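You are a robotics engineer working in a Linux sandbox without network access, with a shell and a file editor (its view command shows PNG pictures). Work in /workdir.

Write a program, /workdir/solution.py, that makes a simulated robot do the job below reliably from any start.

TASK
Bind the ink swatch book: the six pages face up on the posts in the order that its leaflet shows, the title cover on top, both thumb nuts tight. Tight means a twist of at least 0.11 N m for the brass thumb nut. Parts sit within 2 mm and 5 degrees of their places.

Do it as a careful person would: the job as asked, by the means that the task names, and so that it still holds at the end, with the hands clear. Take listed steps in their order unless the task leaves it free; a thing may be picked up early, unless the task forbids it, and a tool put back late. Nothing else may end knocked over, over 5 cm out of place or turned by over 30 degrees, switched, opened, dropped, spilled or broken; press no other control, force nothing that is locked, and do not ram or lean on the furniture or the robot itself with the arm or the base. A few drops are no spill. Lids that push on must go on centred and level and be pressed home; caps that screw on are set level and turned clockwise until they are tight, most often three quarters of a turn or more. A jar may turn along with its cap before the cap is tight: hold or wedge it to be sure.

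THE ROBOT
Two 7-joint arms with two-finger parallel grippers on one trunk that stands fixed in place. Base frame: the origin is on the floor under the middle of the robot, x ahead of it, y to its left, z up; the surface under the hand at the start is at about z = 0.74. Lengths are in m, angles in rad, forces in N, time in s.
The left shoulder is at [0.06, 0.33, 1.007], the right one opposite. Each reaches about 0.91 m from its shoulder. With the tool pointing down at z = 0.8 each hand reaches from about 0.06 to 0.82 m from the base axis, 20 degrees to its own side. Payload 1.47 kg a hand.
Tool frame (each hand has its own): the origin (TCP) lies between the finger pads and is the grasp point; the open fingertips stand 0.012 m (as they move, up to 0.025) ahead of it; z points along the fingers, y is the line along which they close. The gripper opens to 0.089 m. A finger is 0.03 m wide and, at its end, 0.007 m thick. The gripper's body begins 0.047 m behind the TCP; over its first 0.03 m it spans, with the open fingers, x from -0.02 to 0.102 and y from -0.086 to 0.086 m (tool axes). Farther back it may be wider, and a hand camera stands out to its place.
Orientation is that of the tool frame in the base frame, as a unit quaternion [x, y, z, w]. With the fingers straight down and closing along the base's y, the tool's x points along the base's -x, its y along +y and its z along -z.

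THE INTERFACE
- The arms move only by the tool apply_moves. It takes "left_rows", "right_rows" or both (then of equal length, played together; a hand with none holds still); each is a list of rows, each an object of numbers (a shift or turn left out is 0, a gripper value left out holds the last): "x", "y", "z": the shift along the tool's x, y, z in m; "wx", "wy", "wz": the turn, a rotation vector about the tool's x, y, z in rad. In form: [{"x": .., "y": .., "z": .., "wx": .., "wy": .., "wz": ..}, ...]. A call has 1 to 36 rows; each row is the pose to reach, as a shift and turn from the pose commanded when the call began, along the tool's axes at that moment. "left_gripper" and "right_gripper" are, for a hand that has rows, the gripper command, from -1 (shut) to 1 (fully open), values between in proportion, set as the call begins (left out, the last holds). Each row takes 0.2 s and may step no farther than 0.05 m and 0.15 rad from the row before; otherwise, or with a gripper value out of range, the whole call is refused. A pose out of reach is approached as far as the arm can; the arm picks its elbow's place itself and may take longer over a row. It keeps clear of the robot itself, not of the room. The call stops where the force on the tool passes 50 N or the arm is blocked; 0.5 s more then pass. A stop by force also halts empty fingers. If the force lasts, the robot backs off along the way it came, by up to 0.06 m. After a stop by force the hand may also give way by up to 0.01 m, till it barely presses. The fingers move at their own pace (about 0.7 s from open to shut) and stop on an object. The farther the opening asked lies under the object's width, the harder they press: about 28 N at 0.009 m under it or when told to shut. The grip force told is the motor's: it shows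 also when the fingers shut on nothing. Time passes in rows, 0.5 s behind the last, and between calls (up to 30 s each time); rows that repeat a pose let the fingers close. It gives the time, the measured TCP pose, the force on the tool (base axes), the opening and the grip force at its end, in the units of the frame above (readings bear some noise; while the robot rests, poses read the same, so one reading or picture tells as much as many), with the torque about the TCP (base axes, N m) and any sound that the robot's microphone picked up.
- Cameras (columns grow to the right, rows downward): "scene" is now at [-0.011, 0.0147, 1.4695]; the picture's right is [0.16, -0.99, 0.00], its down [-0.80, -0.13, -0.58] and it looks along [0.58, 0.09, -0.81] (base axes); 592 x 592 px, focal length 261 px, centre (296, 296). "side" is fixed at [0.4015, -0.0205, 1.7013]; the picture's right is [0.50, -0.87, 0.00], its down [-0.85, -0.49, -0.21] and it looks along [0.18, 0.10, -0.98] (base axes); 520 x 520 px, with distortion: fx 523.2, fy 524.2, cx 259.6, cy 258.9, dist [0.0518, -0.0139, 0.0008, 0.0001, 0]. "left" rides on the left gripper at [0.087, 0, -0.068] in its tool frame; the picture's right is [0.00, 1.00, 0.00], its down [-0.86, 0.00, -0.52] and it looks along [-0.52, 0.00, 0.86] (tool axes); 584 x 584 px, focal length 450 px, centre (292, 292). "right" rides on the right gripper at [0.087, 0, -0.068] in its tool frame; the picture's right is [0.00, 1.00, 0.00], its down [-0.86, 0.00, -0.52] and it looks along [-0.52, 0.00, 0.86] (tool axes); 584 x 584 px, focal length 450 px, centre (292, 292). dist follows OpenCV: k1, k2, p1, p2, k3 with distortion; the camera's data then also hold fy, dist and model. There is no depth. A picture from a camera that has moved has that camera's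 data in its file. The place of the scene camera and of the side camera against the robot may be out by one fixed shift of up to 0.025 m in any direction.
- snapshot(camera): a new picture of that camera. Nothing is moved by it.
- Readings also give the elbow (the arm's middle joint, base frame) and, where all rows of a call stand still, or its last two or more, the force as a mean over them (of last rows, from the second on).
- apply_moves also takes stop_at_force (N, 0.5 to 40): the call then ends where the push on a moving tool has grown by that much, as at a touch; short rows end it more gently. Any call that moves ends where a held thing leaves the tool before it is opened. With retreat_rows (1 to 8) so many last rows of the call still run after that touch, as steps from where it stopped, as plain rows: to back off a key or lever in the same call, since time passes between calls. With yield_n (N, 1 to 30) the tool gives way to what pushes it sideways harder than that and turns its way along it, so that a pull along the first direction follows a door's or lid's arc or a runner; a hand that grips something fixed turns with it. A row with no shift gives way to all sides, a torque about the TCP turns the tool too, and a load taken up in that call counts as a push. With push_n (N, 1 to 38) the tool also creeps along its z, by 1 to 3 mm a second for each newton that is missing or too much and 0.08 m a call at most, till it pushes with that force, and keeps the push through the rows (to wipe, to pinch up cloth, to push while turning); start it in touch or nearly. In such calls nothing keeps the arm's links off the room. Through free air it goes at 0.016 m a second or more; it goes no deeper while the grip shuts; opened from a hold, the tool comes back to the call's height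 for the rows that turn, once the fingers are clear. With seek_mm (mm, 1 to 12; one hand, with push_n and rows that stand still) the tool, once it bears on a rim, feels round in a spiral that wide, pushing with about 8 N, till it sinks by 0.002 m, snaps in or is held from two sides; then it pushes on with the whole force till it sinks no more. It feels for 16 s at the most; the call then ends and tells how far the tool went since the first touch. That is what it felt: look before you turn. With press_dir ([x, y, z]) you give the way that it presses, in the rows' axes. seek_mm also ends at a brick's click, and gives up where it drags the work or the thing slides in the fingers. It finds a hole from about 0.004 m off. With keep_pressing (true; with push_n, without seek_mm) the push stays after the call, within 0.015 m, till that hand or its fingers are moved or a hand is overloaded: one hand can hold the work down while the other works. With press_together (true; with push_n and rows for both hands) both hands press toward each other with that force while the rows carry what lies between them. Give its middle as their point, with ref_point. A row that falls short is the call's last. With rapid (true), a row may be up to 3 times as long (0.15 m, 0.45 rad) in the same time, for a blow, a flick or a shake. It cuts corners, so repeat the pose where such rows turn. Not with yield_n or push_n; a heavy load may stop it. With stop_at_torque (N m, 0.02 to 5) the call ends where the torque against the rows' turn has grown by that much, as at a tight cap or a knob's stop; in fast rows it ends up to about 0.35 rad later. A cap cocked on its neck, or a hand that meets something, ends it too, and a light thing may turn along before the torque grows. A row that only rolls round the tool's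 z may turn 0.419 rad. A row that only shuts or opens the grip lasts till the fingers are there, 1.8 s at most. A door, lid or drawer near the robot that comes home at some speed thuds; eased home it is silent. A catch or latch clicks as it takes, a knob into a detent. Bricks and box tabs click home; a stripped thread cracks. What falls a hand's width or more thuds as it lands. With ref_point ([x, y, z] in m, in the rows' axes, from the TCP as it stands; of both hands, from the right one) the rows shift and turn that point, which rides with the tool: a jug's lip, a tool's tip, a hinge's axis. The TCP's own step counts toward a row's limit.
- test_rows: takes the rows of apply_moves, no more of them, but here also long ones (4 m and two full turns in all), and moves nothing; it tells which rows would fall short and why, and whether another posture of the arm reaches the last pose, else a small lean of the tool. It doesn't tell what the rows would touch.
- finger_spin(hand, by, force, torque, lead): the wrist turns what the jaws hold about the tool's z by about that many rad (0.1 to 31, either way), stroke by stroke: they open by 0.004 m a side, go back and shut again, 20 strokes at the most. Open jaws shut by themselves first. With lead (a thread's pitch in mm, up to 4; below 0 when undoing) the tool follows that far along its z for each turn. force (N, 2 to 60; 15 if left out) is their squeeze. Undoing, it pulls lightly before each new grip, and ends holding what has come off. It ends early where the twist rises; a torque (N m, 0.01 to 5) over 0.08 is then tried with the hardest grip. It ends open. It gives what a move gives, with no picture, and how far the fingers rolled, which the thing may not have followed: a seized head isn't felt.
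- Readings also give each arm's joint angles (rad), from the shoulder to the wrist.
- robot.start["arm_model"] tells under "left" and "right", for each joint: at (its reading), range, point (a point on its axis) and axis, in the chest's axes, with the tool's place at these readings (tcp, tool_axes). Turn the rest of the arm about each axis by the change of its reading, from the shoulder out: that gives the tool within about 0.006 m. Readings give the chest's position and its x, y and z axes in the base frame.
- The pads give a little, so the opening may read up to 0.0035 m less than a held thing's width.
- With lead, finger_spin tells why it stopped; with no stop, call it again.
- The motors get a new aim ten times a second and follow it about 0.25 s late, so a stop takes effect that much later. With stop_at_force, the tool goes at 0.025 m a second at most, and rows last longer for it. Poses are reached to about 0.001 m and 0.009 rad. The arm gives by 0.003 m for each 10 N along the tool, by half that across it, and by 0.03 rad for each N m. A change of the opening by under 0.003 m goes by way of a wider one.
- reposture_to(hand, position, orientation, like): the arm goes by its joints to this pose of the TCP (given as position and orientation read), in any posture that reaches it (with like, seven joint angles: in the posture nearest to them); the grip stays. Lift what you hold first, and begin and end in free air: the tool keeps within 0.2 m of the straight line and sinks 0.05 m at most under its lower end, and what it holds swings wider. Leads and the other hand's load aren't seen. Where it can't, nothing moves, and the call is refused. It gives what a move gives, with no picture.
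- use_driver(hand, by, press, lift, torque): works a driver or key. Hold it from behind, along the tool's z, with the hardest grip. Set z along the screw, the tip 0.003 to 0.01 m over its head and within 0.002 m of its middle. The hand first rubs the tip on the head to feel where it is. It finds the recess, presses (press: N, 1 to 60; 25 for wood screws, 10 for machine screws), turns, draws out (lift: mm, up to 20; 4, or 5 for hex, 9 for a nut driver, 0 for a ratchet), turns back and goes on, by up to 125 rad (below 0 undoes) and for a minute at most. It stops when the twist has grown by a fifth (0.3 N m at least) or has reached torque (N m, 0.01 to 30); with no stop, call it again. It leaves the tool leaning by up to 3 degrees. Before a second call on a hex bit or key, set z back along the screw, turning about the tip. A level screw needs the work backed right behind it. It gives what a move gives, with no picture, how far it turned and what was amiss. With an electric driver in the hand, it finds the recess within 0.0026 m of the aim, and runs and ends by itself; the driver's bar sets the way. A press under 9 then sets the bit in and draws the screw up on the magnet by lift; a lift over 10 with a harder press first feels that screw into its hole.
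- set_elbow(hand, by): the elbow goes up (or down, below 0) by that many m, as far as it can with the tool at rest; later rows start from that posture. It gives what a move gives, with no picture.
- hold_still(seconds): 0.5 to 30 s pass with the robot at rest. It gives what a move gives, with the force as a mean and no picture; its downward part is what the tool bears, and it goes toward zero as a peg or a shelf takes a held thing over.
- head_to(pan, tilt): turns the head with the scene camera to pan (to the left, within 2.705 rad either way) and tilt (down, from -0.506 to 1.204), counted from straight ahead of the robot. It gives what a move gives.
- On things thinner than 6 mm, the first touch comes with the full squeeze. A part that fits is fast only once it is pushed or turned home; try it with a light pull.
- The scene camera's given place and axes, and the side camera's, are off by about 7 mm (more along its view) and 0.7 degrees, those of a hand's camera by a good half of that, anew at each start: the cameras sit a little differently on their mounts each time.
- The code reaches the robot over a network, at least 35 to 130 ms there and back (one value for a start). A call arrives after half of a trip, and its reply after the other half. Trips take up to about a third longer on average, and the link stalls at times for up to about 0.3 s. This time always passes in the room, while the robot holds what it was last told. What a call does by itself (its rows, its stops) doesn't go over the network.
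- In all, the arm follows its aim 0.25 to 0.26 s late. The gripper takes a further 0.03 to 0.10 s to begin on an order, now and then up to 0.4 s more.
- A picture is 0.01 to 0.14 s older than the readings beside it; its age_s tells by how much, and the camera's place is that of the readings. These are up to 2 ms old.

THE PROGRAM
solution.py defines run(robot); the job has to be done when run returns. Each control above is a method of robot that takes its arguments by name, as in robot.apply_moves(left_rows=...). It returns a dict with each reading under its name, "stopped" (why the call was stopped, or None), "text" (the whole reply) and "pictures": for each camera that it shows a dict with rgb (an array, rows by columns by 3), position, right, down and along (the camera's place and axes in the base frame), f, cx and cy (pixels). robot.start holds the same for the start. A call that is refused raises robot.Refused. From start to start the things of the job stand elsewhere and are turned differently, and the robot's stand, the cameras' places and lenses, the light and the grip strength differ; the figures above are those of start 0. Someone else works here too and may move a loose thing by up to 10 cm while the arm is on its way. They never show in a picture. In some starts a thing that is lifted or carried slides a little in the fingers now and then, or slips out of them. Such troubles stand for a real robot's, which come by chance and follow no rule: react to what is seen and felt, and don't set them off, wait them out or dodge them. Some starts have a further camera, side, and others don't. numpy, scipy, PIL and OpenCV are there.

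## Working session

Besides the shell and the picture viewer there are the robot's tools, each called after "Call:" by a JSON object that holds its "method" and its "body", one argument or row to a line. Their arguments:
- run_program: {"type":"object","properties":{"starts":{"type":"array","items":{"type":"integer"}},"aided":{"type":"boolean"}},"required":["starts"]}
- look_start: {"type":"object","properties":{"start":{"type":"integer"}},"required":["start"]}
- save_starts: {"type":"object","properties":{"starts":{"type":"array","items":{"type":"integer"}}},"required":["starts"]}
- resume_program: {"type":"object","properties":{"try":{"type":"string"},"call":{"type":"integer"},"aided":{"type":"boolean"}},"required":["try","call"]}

Start 0 reads:
time: 0.0
left_position: [0.5779, 0.2824, 0.9962]
left_orientation: [-0.001, 1.0, 0.0, 0.0]
left_ft_force: [0.3, -0.1, 0.0]
left_wrist_torque: [0.02, 0.03, 0.0]
left_opening: 0.0887
left_grip_force: 0.0
left_joint angles: [-0.925, 0.328, 1.164, 1.763, -0.318, 1.26, -2.822]
left_elbow: [0.1673, 0.3912, 1.2767]
right_position: [0.4334, -0.1626, 1.0645]
right_orientation: [0.0, 1.0, 0.0, 0.001]
right_ft_force: [-0.1, -0.2, -0.6]
right_wrist_torque: [-0.02, 0.02, 0.04]
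right_opening: 0.0888
right_grip_force: 0.1
right_joint angles: [1.485, -0.412, -0.874, 2.0, -0.316, 1.421, -2.438]
right_elbow: [0.0905, -0.4197, 1.2889]
chest position: [-0.0, -0.0001, 1.007]
chest axes: [[1.0, 0.0004, 0.0], [-0.0004, 1.0, 0.0], [0.0, 0.0, 1.0]]
head pan, tilt: [0.161, 0.948]
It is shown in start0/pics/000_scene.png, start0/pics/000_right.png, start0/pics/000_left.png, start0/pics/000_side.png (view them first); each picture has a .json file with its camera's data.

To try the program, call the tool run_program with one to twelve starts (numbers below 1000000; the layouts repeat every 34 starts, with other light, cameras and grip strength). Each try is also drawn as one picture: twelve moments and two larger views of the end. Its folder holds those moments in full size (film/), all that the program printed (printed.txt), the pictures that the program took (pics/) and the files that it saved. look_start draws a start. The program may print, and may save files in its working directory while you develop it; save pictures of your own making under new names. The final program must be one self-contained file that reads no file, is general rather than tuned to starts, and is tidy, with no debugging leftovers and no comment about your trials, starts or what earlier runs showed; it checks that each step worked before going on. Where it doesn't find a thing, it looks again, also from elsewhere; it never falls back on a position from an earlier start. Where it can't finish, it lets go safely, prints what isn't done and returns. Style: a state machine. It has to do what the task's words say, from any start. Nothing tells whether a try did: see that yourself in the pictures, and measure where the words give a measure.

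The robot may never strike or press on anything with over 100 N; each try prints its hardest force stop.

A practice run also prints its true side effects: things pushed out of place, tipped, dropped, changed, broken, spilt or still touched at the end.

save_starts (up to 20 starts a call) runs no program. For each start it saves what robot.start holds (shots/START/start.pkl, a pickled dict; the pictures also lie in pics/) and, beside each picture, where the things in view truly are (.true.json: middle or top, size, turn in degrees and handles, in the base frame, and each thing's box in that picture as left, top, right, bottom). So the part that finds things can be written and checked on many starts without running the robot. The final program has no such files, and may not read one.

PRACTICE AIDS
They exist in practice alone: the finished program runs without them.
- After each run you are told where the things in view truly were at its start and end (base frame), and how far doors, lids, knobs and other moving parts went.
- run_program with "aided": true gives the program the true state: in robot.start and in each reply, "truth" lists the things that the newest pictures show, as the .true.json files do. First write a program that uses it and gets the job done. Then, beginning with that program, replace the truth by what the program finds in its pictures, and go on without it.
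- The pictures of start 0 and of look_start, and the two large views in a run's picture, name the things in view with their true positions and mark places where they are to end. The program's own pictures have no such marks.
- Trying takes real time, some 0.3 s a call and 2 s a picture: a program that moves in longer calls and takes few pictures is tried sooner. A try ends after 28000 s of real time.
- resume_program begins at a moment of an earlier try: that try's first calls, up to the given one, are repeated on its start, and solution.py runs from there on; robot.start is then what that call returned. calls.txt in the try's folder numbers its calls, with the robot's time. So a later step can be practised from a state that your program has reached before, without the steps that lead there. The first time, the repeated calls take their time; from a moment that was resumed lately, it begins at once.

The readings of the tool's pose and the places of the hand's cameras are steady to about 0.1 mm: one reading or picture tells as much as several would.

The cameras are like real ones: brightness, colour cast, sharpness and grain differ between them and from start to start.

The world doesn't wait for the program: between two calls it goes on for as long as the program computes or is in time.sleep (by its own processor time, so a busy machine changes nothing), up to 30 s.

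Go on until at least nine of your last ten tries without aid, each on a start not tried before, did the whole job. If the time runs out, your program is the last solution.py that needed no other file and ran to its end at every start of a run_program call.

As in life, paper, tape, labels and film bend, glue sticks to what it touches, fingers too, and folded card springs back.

```bash
cd /workdir; ls -laR . | head -50; cat start0/pics/*.json; nproc; free -g; python3 -c "import cv2, numpy, scipy, PIL; print(cv2.__version__, numpy.__version__, scipy.__version__, PIL.__version__)"
```

```text
.:
total 16
drwxr-xr-x  4 agent agent 4096 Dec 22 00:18 .
drwxr-xr-x 22 root  root  4096 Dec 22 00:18 ..
drwxr-xr-x  2 agent agent 4096 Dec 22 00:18 pics
drwxr-xr-x  3 agent agent 4096 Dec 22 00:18 start0

./pics:
total 8
drwxr-xr-x 2 agent agent 4096 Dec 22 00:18 .
drwxr-xr-x 4 agent agent 4096 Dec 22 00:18 ..

./start0:
total 12
drwxr-xr-x 3 agent agent 4096 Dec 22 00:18 .
drwxr-xr-x 4 agent agent 4096 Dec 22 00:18 ..
drwxr-xr-x 2 agent agent 4096 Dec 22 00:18 pics

./start0/pics:
total 1560
drwxr-xr-x 2 agent agent   4096 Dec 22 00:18 .
drwxr-xr-x 3 agent agent   4096 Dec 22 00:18 ..
-rw-r--r-- 1 agent agent    192 Jan  1  1970 000_left.json
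-rw-r--r-- 1 agent agent 365663 Jan  1  1970 000_left.png
-rw-r--r-- 1 agent agent    196 Jan  1  1970 000_right.json
-rw-r--r-- 1 agent agent 363081 Jan  1  1970 000_right.png
-rw-r--r-- 1 agent agent    194 Jan  1  1970 000_scene.json
-rw-r--r-- 1 agent agent 447438 Jan  1  1970 000_scene.png
-rw-r--r-- 1 agent agent    277 Jan  1  1970 000_side.json
-rw-r--r-- 1 agent agent 387607 Jan  1  1970 000_side.png
{"position": [0.491, 0.2819, 1.0646], "right": [0.0, 1.0, -0.0016], "down": [0.8562, 0.0007, 0.5166], "along": [0.5166, -0.0013, -0.8562], "f": 449.9, "cx": 292.0, "cy": 292.0, "age_s": 0.032}{"position": [0.3461, -0.1621, 1.1314], "right": [0.0007, 1.0, -0.0019], "down": [0.8555, 0.0004, 0.5177], "along": [0.5177, -0.002, -0.8555], "f": 449.9, "cx": 292.0, "cy": 292.0, "age_s": 0.037}{"position": [-0.011, 0.0147, 1.4695], "right": [0.16, -0.9871, 0.0], "down": [-0.8019, -0.13, -0.5831], "along": [0.5756, 0.0933, -0.8124], "f": 260.8, "cx": 296.0, "cy": 296.0, "age_s": 0.043}{"position": [0.4015, -0.0205, 1.7013], "right": [0.4961, -0.8683, 0.0], "down": [-0.8494, -0.4853, -0.2074], "along": [0.1801, 0.1029, -0.9782], "f": 523.2, "cx": 259.6, "cy": 258.9, "fy": 524.2, "dist": [0.0518, -0.0139, 0.0008, 0.0001, 0], "model": "radial", "age_s": 0.088}2
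               total        used        free      shared  buff/cache   available
Mem:               3           0           3           0           0           3
Swap:              0           0           0
4.12.0 2.3.5 1.16.1 12.3.0
```

View /workdir/start0/pics/000_scene.png

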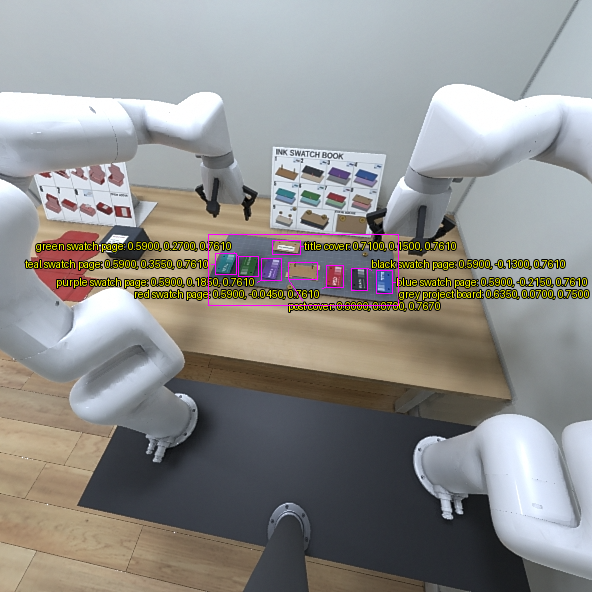

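View /workdir/start0/pics/000_right.png

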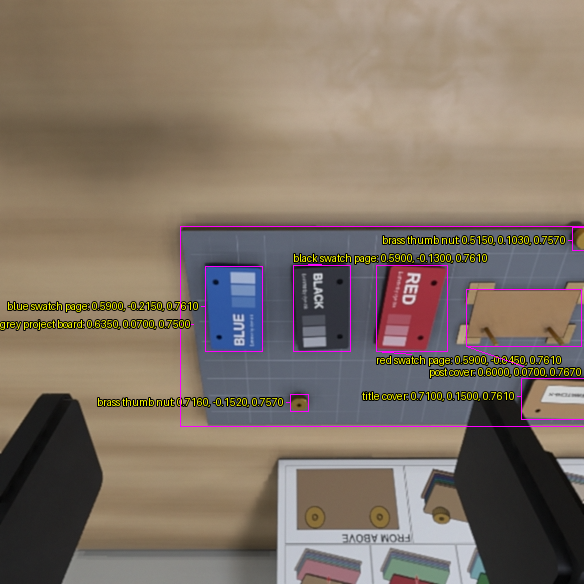

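View /workdir/start0/pics/000_left.png

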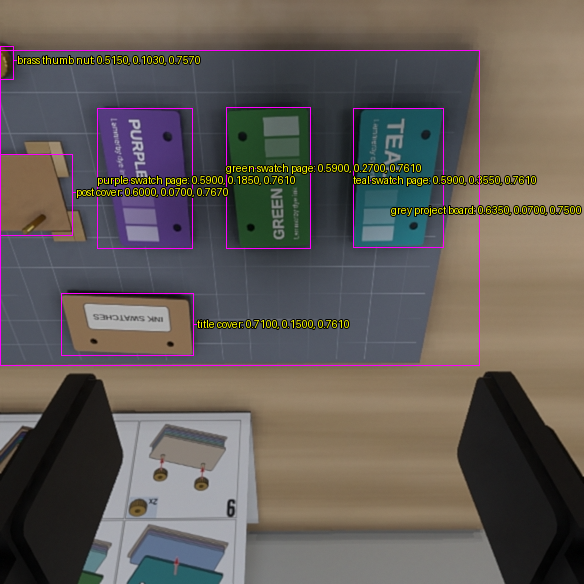

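View /workdir/start0/pics/000_side.png

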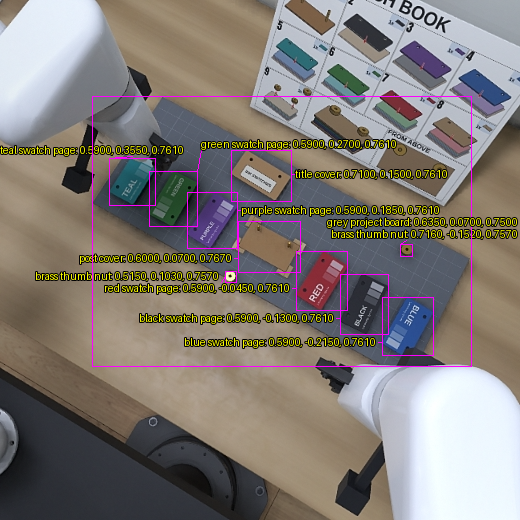

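Call:
{"method": "save_starts", "body": {
  "starts": [0,1,2,3,4,5,6,7,8,9,10,11,12,13,14,15,16,17,18,19]
}}

```text
shots/0: start.pkl, pics/000_scene.true.json, pics/000_right.true.json, pics/000_left.true.json, pics/000_side.true.json
shots/1: start.pkl, pics/000_scene.true.json, pics/000_right.true.json, pics/000_left.true.json, pics/000_side.true.json
shots/2: start.pkl, pics/000_scene.true.json, pics/000_right.true.json, pics/000_left.true.json, pics/000_side.true.json
shots/3: start.pkl, pics/000_scene.true.json, pics/000_right.true.json, pics/000_left.true.json, pics/000_side.true.json
shots/4: start.pkl, pics/000_scene.true.json, pics/000_right.true.json, pics/000_left.true.json, pics/000_side.true.json
shots/5: start.pkl, pics/000_scene.true.json, pics/000_right.true.json, pics/000_left.true.json, pics/000_side.true.json
shots/6: start.pkl, pics/000_scene.true.json, pics/000_right.true.json, pics/000_left.true.json, pics/000_side.true.json
shots/7: start.pkl, pics/000_scene.true.json, pics/000_right.true.json, pics/000_left.true.json, pics/000_side.true.json
shots/8: start.pkl, pics/000_scene.true.json, pics/000_right.true.json, pics/000_left.true.json, pics/000_side.true.json
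shots/9: start.pkl, pics/000_scene.true.json, pics/000_right.true.json, pics/000_left.true.json, pics/000_side.true.json
shots/10: start.pkl, pics/000_scene.true.json, pics/000_right.true.json, pics/000_left.true.json, pics/000_side.true.json
shots/11: start.pkl, pics/000_scene.true.json, pics/000_right.true.json, pics/000_left.true.json, pics/000_side.true.json
shots/12: start.pkl, pics/000_scene.true.json, pics/000_right.true.json, pics/000_left.true.json, pics/000_side.true.json
shots/13: start.pkl, pics/000_scene.true.json, pics/000_right.true.json, pics/000_left.true.json, pics/000_side.true.json
shots/14: start.pkl, pics/000_scene.true.json, pics/000_right.true.json, pics/000_left.true.json, pics/000_side.true.json
shots/15: start.pkl, pics/000_scene.true.json, pics/000_right.true.json, pics/000_left.true.json, pics/000_side.true.json
shots/16: start.pkl, pics/000_scene.true.json, pics/000_right.true.json, pics/000_left.true.json, pics/000_side.true.json
shots/17: start.pkl, pics/000_scene.true.json, pics/000_right.true.json, pics/000_left.true.json, pics/000_side.true.json
shots/18: start.pkl, pics/000_scene.true.json, pics/000_right.true.json, pics/000_left.true.json, pics/000_side.true.json
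shots/19: start.pkl, pics/000_scene.true.json, pics/000_right.true.json, pics/000_left.true.json, pics/000_side.true.json
```

Call:
{"method": "save_starts", "body": {
  "starts": [20,21,22,23,24,25,26,27,28,29,30,31,32,33,34,35,36,37,38,39]
}}

```text
shots/20: start.pkl, pics/000_scene.true.json, pics/000_right.true.json, pics/000_left.true.json, pics/000_side.true.json
shots/21: start.pkl, pics/000_scene.true.json, pics/000_right.true.json, pics/000_left.true.json, pics/000_side.true.json
shots/22: start.pkl, pics/000_scene.true.json, pics/000_right.true.json, pics/000_left.true.json, pics/000_side.true.json
shots/23: start.pkl, pics/000_scene.true.json, pics/000_right.true.json, pics/000_left.true.json, pics/000_side.true.json
shots/24: start.pkl, pics/000_scene.true.json, pics/000_right.true.json, pics/000_left.true.json, pics/000_side.true.json
shots/25: start.pkl, pics/000_scene.true.json, pics/000_right.true.json, pics/000_left.true.json, pics/000_side.true.json
shots/26: start.pkl, pics/000_scene.true.json, pics/000_right.true.json, pics/000_left.true.json, pics/000_side.true.json
shots/27: start.pkl, pics/000_scene.true.json, pics/000_right.true.json, pics/000_left.true.json, pics/000_side.true.json
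shots/28: start.pkl, pics/000_scene.true.json, pics/000_right.true.json, pics/000_left.true.json, pics/000_side.true.json
shots/29: start.pkl, pics/000_scene.true.json, pics/000_right.true.json, pics/000_left.true.json, pics/000_side.true.json
shots/30: start.pkl, pics/000_scene.true.json, pics/000_right.true.json, pics/000_left.true.json, pics/000_side.true.json
shots/31: start.pkl, pics/000_scene.true.json, pics/000_right.true.json, pics/000_left.true.json, pics/000_side.true.json
shots/32: start.pkl, pics/000_scene.true.json, pics/000_right.true.json, pics/000_left.true.json, pics/000_side.true.json
shots/33: start.pkl, pics/000_scene.true.json, pics/000_right.true.json, pics/000_left.true.json, pics/000_side.true.json
shots/34: start.pkl, pics/000_scene.true.json, pics/000_right.true.json, pics/000_left.true.json, pics/000_side.true.json
shots/35: start.pkl, pics/000_scene.true.json, pics/000_right.true.json, pics/000_left.true.json, pics/000_side.true.json
shots/36: start.pkl, pics/000_scene.true.json, pics/000_right.true.json, pics/000_left.true.json, pics/000_side.true.json
shots/37: start.pkl, pics/000_scene.true.json, pics/000_right.true.json, pics/000_left.true.json, pics/000_side.true.json
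shots/38: start.pkl, pics/000_scene.true.json, pics/000_right.true.json, pics/000_left.true.json, pics/000_side.true.json
shots/39: start.pkl, pics/000_scene.true.json, pics/000_right.true.json, pics/000_left.true.json, pics/000_side.true.json
```

```bash
cd /workdir; ls -la shots/0 shots/0/pics; cat shots/0/pics/000_scene.true.json; echo; cat shots/0/pics/000_right.true.json; python3 -c "
import pickle
d=pickle.load(open('shots/0/start.pkl','rb'))
for k,v in d.items():
    if k=='pictures':
        for c,p in v.items(): print(c,{kk:(vv if kk!='rgb' else vv.shape) for kk,vv in p.items()})
    else: print(k,':',v)
"
```

```text
shots/0:
total 3836
drwxr-xr-x  3 agent agent    4096 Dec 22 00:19 .
drwxr-xr-x 42 agent agent    4096 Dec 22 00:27 ..
drwxr-xr-x  2 agent agent    4096 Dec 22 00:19 pics
-rw-r--r--  1 agent agent 3914185 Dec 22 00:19 start.pkl

shots/0/pics:
total 1592
drwxr-xr-x 2 agent agent   4096 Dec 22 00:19 .
drwxr-xr-x 3 agent agent   4096 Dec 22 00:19 ..
-rw-r--r-- 1 agent agent    192 Jan  1  1970 000_left.json
-rw-r--r-- 1 agent agent 375671 Jan  1  1970 000_left.png
-rw-r--r-- 1 agent agent   1809 Jan  1  1970 000_left.true.json
-rw-r--r-- 1 agent agent    196 Jan  1  1970 000_right.json
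-rw-r--r-- 1 agent agent 369294 Jan  1  1970 000_right.png
-rw-r--r-- 1 agent agent   1851 Jan  1  1970 000_right.true.json
-rw-r--r-- 1 agent agent    194 Jan  1  1970 000_scene.json
-rw-r--r-- 1 agent agent 452059 Jan  1  1970 000_scene.png
-rw-r--r-- 1 agent agent   1880 Jan  1  1970 000_scene.true.json
-rw-r--r-- 1 agent agent    277 Jan  1  1970 000_side.json
-rw-r--r-- 1 agent agent 381385 Jan  1  1970 000_side.png
-rw-r--r-- 1 agent agent   1936 Jan  1  1970 000_side.true.json
{"time_s": 0.0, "things": [{"name": "black swatch page", "centre": [0.59, -0.13, 0.761], "size": [0.096, 0.052, 0.002], "yaw": 3.0, "tilt": 0, "foot_top_z": [0.76, 0.762], "box": [351, 268, 367, 290]}, {"name": "purple swatch page", "centre": [0.59, 0.185, 0.761], "size": [0.096, 0.052, 0.002], "yaw": -2.0, "tilt": 0, "foot_top_z": [0.76, 0.762], "box": [261, 258, 281, 280]}, {"name": "blue swatch page", "centre": [0.59, -0.215, 0.761], "size": [0.096, 0.052, 0.002], "yaw": 178.0, "tilt": 0, "foot_top_z": [0.76, 0.762], "box": [376, 270, 392, 293]}, {"name": "teal swatch page", "centre": [0.59, 0.355, 0.761], "size": [0.096, 0.052, 0.002], "yaw": 1.0, "tilt": 0, "foot_top_z": [0.76, 0.762], "box": [215, 253, 236, 274]}, {"name": "green swatch page", "centre": [0.59, 0.27, 0.761], "size": [0.096, 0.052, 0.002], "yaw": -178.0, "tilt": 0, "foot_top_z": [0.76, 0.762], "box": [238, 256, 258, 276]}, {"name": "red swatch page", "centre": [0.59, -0.045, 0.761], "size": [0.096, 0.052, 0.002], "yaw": -3.0, "tilt": 0, "foot_top_z": [0.76, 0.762], "box": [326, 265, 343, 287]}, {"name": "title cover", "centre": [0.71, 0.15, 0.761], "size": [0.1, 0.056, 0.003], "yaw": -93.0, "tilt": 0, "foot_top_z": [0.76, 0.763], "box": [272, 240, 300, 254]}, {"name": "brass thumb nut", "centre": [0.515, 0.103, 0.757], "size":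 [0.02, 0.02, 0.011], "yaw": 52.0, "tilt": 0, "foot_top_z": [0.752, 0.763]}, {"name": "brass thumb nut", "centre": [0.716, -0.152, 0.757], "size": [0.02, 0.02, 0.011], "yaw": 66.0, "tilt": 0, "foot_top_z": [0.752, 0.763]}, {"name": "post cover", "centre": [0.6, 0.07, 0.767], "size": [0.1, 0.056, 0.03], "yaw": -90.0, "tilt": 0, "foot_top_z": [0.752, 0.782], "box": [288, 262, 317, 279]}, {"name": "grey project board", "centre": [0.635, 0.07, 0.75], "size": [0.66, 0.25, 0.02], "yaw": -90.0, "tilt": 0, "foot_top_z": [0.74, 0.76], "box": [208, 234, 398, 305]}]}
{"time_s": 0.0, "things": [{"name": "black swatch page", "centre": [0.59, -0.13, 0.761], "size": [0.096, 0.052, 0.002], "yaw": 3.0, "tilt": 0, "foot_top_z": [0.76, 0.762], "box": [293, 265, 350, 351]}, {"name": "purple swatch page", "centre": [0.59, 0.185, 0.761], "size": [0.096, 0.052, 0.002], "yaw": -2.0, "tilt": 0, "foot_top_z": [0.76, 0.762]}, {"name": "blue swatch page", "centre": [0.59, -0.215, 0.761], "size": [0.096, 0.052, 0.002], "yaw": 178.0, "tilt": 0, "foot_top_z": [0.76, 0.762], "box": [205, 266, 262, 351]}, {"name": "teal swatch page", "centre": [0.59, 0.355, 0.761], "size": [0.096, 0.052, 0.002], "yaw": 1.0, "tilt": 0, "foot_top_z": [0.76, 0.762]}, {"name": "green swatch page", "centre": [0.59, 0.27, 0.761], "size": [0.096, 0.052, 0.002], "yaw": -178.0, "tilt": 0, "foot_top_z": [0.76, 0.762]}, {"name": "red swatch page", "centre": [0.59, -0.045, 0.761], "size": [0.096, 0.052, 0.002], "yaw": -3.0, "tilt": 0, "foot_top_z": [0.76, 0.762], "box": [376, 265, 447, 351]}, {"name": "title cover", "centre": [0.71, 0.15, 0.761], "size": [0.1, 0.056, 0.003], "yaw": -93.0, "tilt": 0, "foot_top_z": [0.76, 0.763], "box": [521, 378, 584, 419]}, {"name": "brass thumb nut", "centre": [0.515, 0.103, 0.757], "size": [0.02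, 0.02, 0.011], "yaw": 52.0, "tilt": 0, "foot_top_z": [0.752, 0.763], "box": [572, 227, 584, 250]}, {"name": "brass thumb nut", "centre": [0.716, -0.152, 0.757], "size": [0.02, 0.02, 0.011], "yaw": 66.0, "tilt": 0, "foot_top_z": [0.752, 0.763], "box": [290, 394, 308, 411]}, {"name": "post cover", "centre": [0.6, 0.07, 0.767], "size": [0.1, 0.056, 0.03], "yaw": -90.0, "tilt": 0, "foot_top_z": [0.752, 0.782], "box": [466, 289, 581, 346]}, {"name": "grey project board", "centre": [0.635, 0.07, 0.75], "size": [0.66, 0.25, 0.02], "yaw": -90.0, "tilt": 0, "foot_top_z": [0.74, 0.76], "box": [180, 226, 584, 426]}]}stopped : None
text : time: 0.0
left_position: [0.5779, 0.2824, 0.9962]
left_orientation: [-0.001, 1.0, 0.0, 0.0]
left_ft_force: [0.3, -0.1, 0.0]
left_wrist_torque: [0.02, 0.03, 0.0]
left_opening: 0.0887
left_grip_force: 0.0
left_joint angles: [-0.925, 0.328, 1.164, 1.763, -0.318, 1.26, -2.822]
left_elbow: [0.1673, 0.3912, 1.2767]
right_position: [0.4334, -0.1626, 1.0645]
right_orientation: [0.0, 1.0, 0.0, 0.001]
right_ft_force: [-0.1, -0.2, -0.6]
right_wrist_torque: [-0.02, 0.02, 0.04]
right_opening: 0.0888
right_grip_force: 0.1
right_joint angles: [1.485, -0.412, -0.874, 2.0, -0.316, 1.421, -2.438]
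right_elbow: [0.0905, -0.4197, 1.2889]
chest position: [-0.0, -0.0001, 1.007]
chest axes: [[1.0, 0.0004, 0.0], [-0.0004, 1.0, 0.0], [0.0, 0.0, 1.0]]
head pan, tilt: [0.161, 0.948]
time : 0.0
left_position : [0.5779, 0.2824, 0.9962]
left_orientation : [-0.001, 1.0, 0.0, 0.0]
left_ft_force : [0.3, -0.1, 0.0]
left_wrist_torque : [0.02, 0.03, 0.0]
left_opening : 0.0887
left_grip_force : 0.0
left_joint angles : [-0.925, 0.328, 1.164, 1.763, -0.318, 1.26, -2.822]
left_elbow : [0.1673, 0.3912, 1.2767]
right_position : [0.4334, -0.1626, 1.0645]
right_orientation : [0.0, 1.0, 0.0, 0.001]
right_ft_force : [-0.1, -0.2, -0.6]
right_wrist_torque : [-0.02, 0.02, 0.04]
right_opening : 0.0888
right_grip_force : 0.1
right_joint angles : [1.485, -0.412, -0.874, 2.0, -0.316, 1.421, -2.438]
right_elbow : [0.0905, -0.4197, 1.2889]
chest position : [-0.0, -0.0001, 1.007]
chest axes : [[1.0, 0.0004, 0.0], [-0.0004, 1.0, 0.0], [0.0, 0.0, 1.0]]
head pan, tilt : [0.161, 0.948]
scene {'position': array([-0.011 ,  0.0147,  1.4695]), 'right': array([ 0.16  , -0.9871,  0.    ]), 'down': array([-0.8019, -0.13  , -0.5831]), 'along': array([ 0.5756,  0.0933, -0.8124]), 'f': 260.8, 'cx': 296.0, 'cy': 296.0, 'age_s': 0.043, 'rgb': (592, 592, 3)}
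right {'position': array([ 0.3461, -0.1621,  1.1314]), 'right': array([ 7.0e-04,  1.0e+00, -1.9e-03]), 'down': array([8.555e-01, 4.000e-04, 5.177e-01]), 'along': array([ 0.5177, -0.002 , -0.8555]), 'f': 449.9, 'cx': 292.0, 'cy': 292.0, 'age_s': 0.037, 'rgb': (584, 584, 3)}
left {'position': array([0.491 , 0.2819, 1.0646]), 'right': array([ 0.    ,  1.    , -0.0016]), 'down': array([8.562e-01, 7.000e-04, 5.166e-01]), 'along': array([ 0.5166, -0.0013, -0.8562]), 'f': 449.9, 'cx': 292.0, 'cy': 292.0, 'age_s': 0.032, 'rgb': (584, 584, 3)}
side {'position': array([ 0.4015, -0.0205,  1.7013]), 'right': array([ 0.4961, -0.8683,  0.    ]), 'down': array([-0.8494, -0.4853, -0.2074]), 'along': array([ 0.1801,  0.1029, -0.9782]), 'f': 523.2, 'cx': 259.6, 'cy': 258.9, 'fy': 524.2, 'dist': array([ 0.0518, -0.0139,  0.0008,  0.0001,  0.    ]), 'model': 'radial', 'age_s': 0.088, 'rgb': (520, 520, 3)}
arm_model : {'left': {'at': [-0.92555, 0.32882, 1.16466, 1.76243, -0.31695, 1.26013, -2.82255], 'range': [[-3.05433, 3.05433], [-2.02458, 2.05949], [-3.05433, 3.05433], [-0.05236, 3.15905], [-3.05433, 3.05433], [-1.65806, 3.10669], [-3.05433, 3.05433]], 'point': [[0.06, 0.33, 0.0], [0.06, 0.33, 0.0], [0.1169, 0.4056, 0.2773], [0.1672, 0.3923, 0.2706], [0.5059, 0.306, 0.2361], [0.5059, 0.306, 0.2361], [0.5781, 0.2822, 0.1391]], 'axis': [[0.0, 0.0, -1.0], [-0.799, 0.6014, 0.0], [-0.1942, -0.258, -0.9464], [0.2072, 0.9322, -0.2967], [-0.9043, 0.2982, 0.3055], [0.3131, 0.9497, 0.0001], [-0.0002, 0.0, 1.0]], 'slides': [False, False, False, False, False, False, False], 'tcp': [0.5781, 0.2823, -0.0107], 'tool_axes': [[-1.0, -0.0005, -0.0002], [-0.0005, 1.0, 0.0], [0.0002, 0.0, -1.0]]}, 'right': {'at': [1.48528, -0.41155, -0.87406, 1.99997, -0.31643, 1.4214, -2.4384], 'range': [[-3.05433, 3.05433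], [-2.02458, 2.05949], [-3.05433, 3.05433], [-0.05236, 3.15905], [-3.05433, 3.05433], [-1.65806, 3.10669], [-3.05433, 3.05433]], 'point': [[0.06, -0.33, 0.0], [0.06, -0.33, 0.0], [0.05, -0.4468, 0.2685], [0.0927, -0.4194, 0.282], [0.3751, -0.2118, 0.3042], [0.3751, -0.2118, 0.3042], [0.4332, -0.1627, 0.2073]], 'axis': [[0.0, 0.0, 1.0], [-0.9964, 0.0853, 0.0], [-0.0341, -0.3985, 0.9165], [-0.5794, 0.7551, 0.3067], [0.7547, 0.6392, -0.1479], [-0.6464, 0.763, -0.0011], [0.0014, -0.0002, -1.0]], 'slides': [False, False, False, False, False, False, False], 'tcp': [0.4334, -0.1627, 0.0575], 'tool_axes': [[-1.0, 0.0003, -0.0014], [0.0003, 1.0, -0.0002], [0.0014, -0.0002, -1.0]]}}
```

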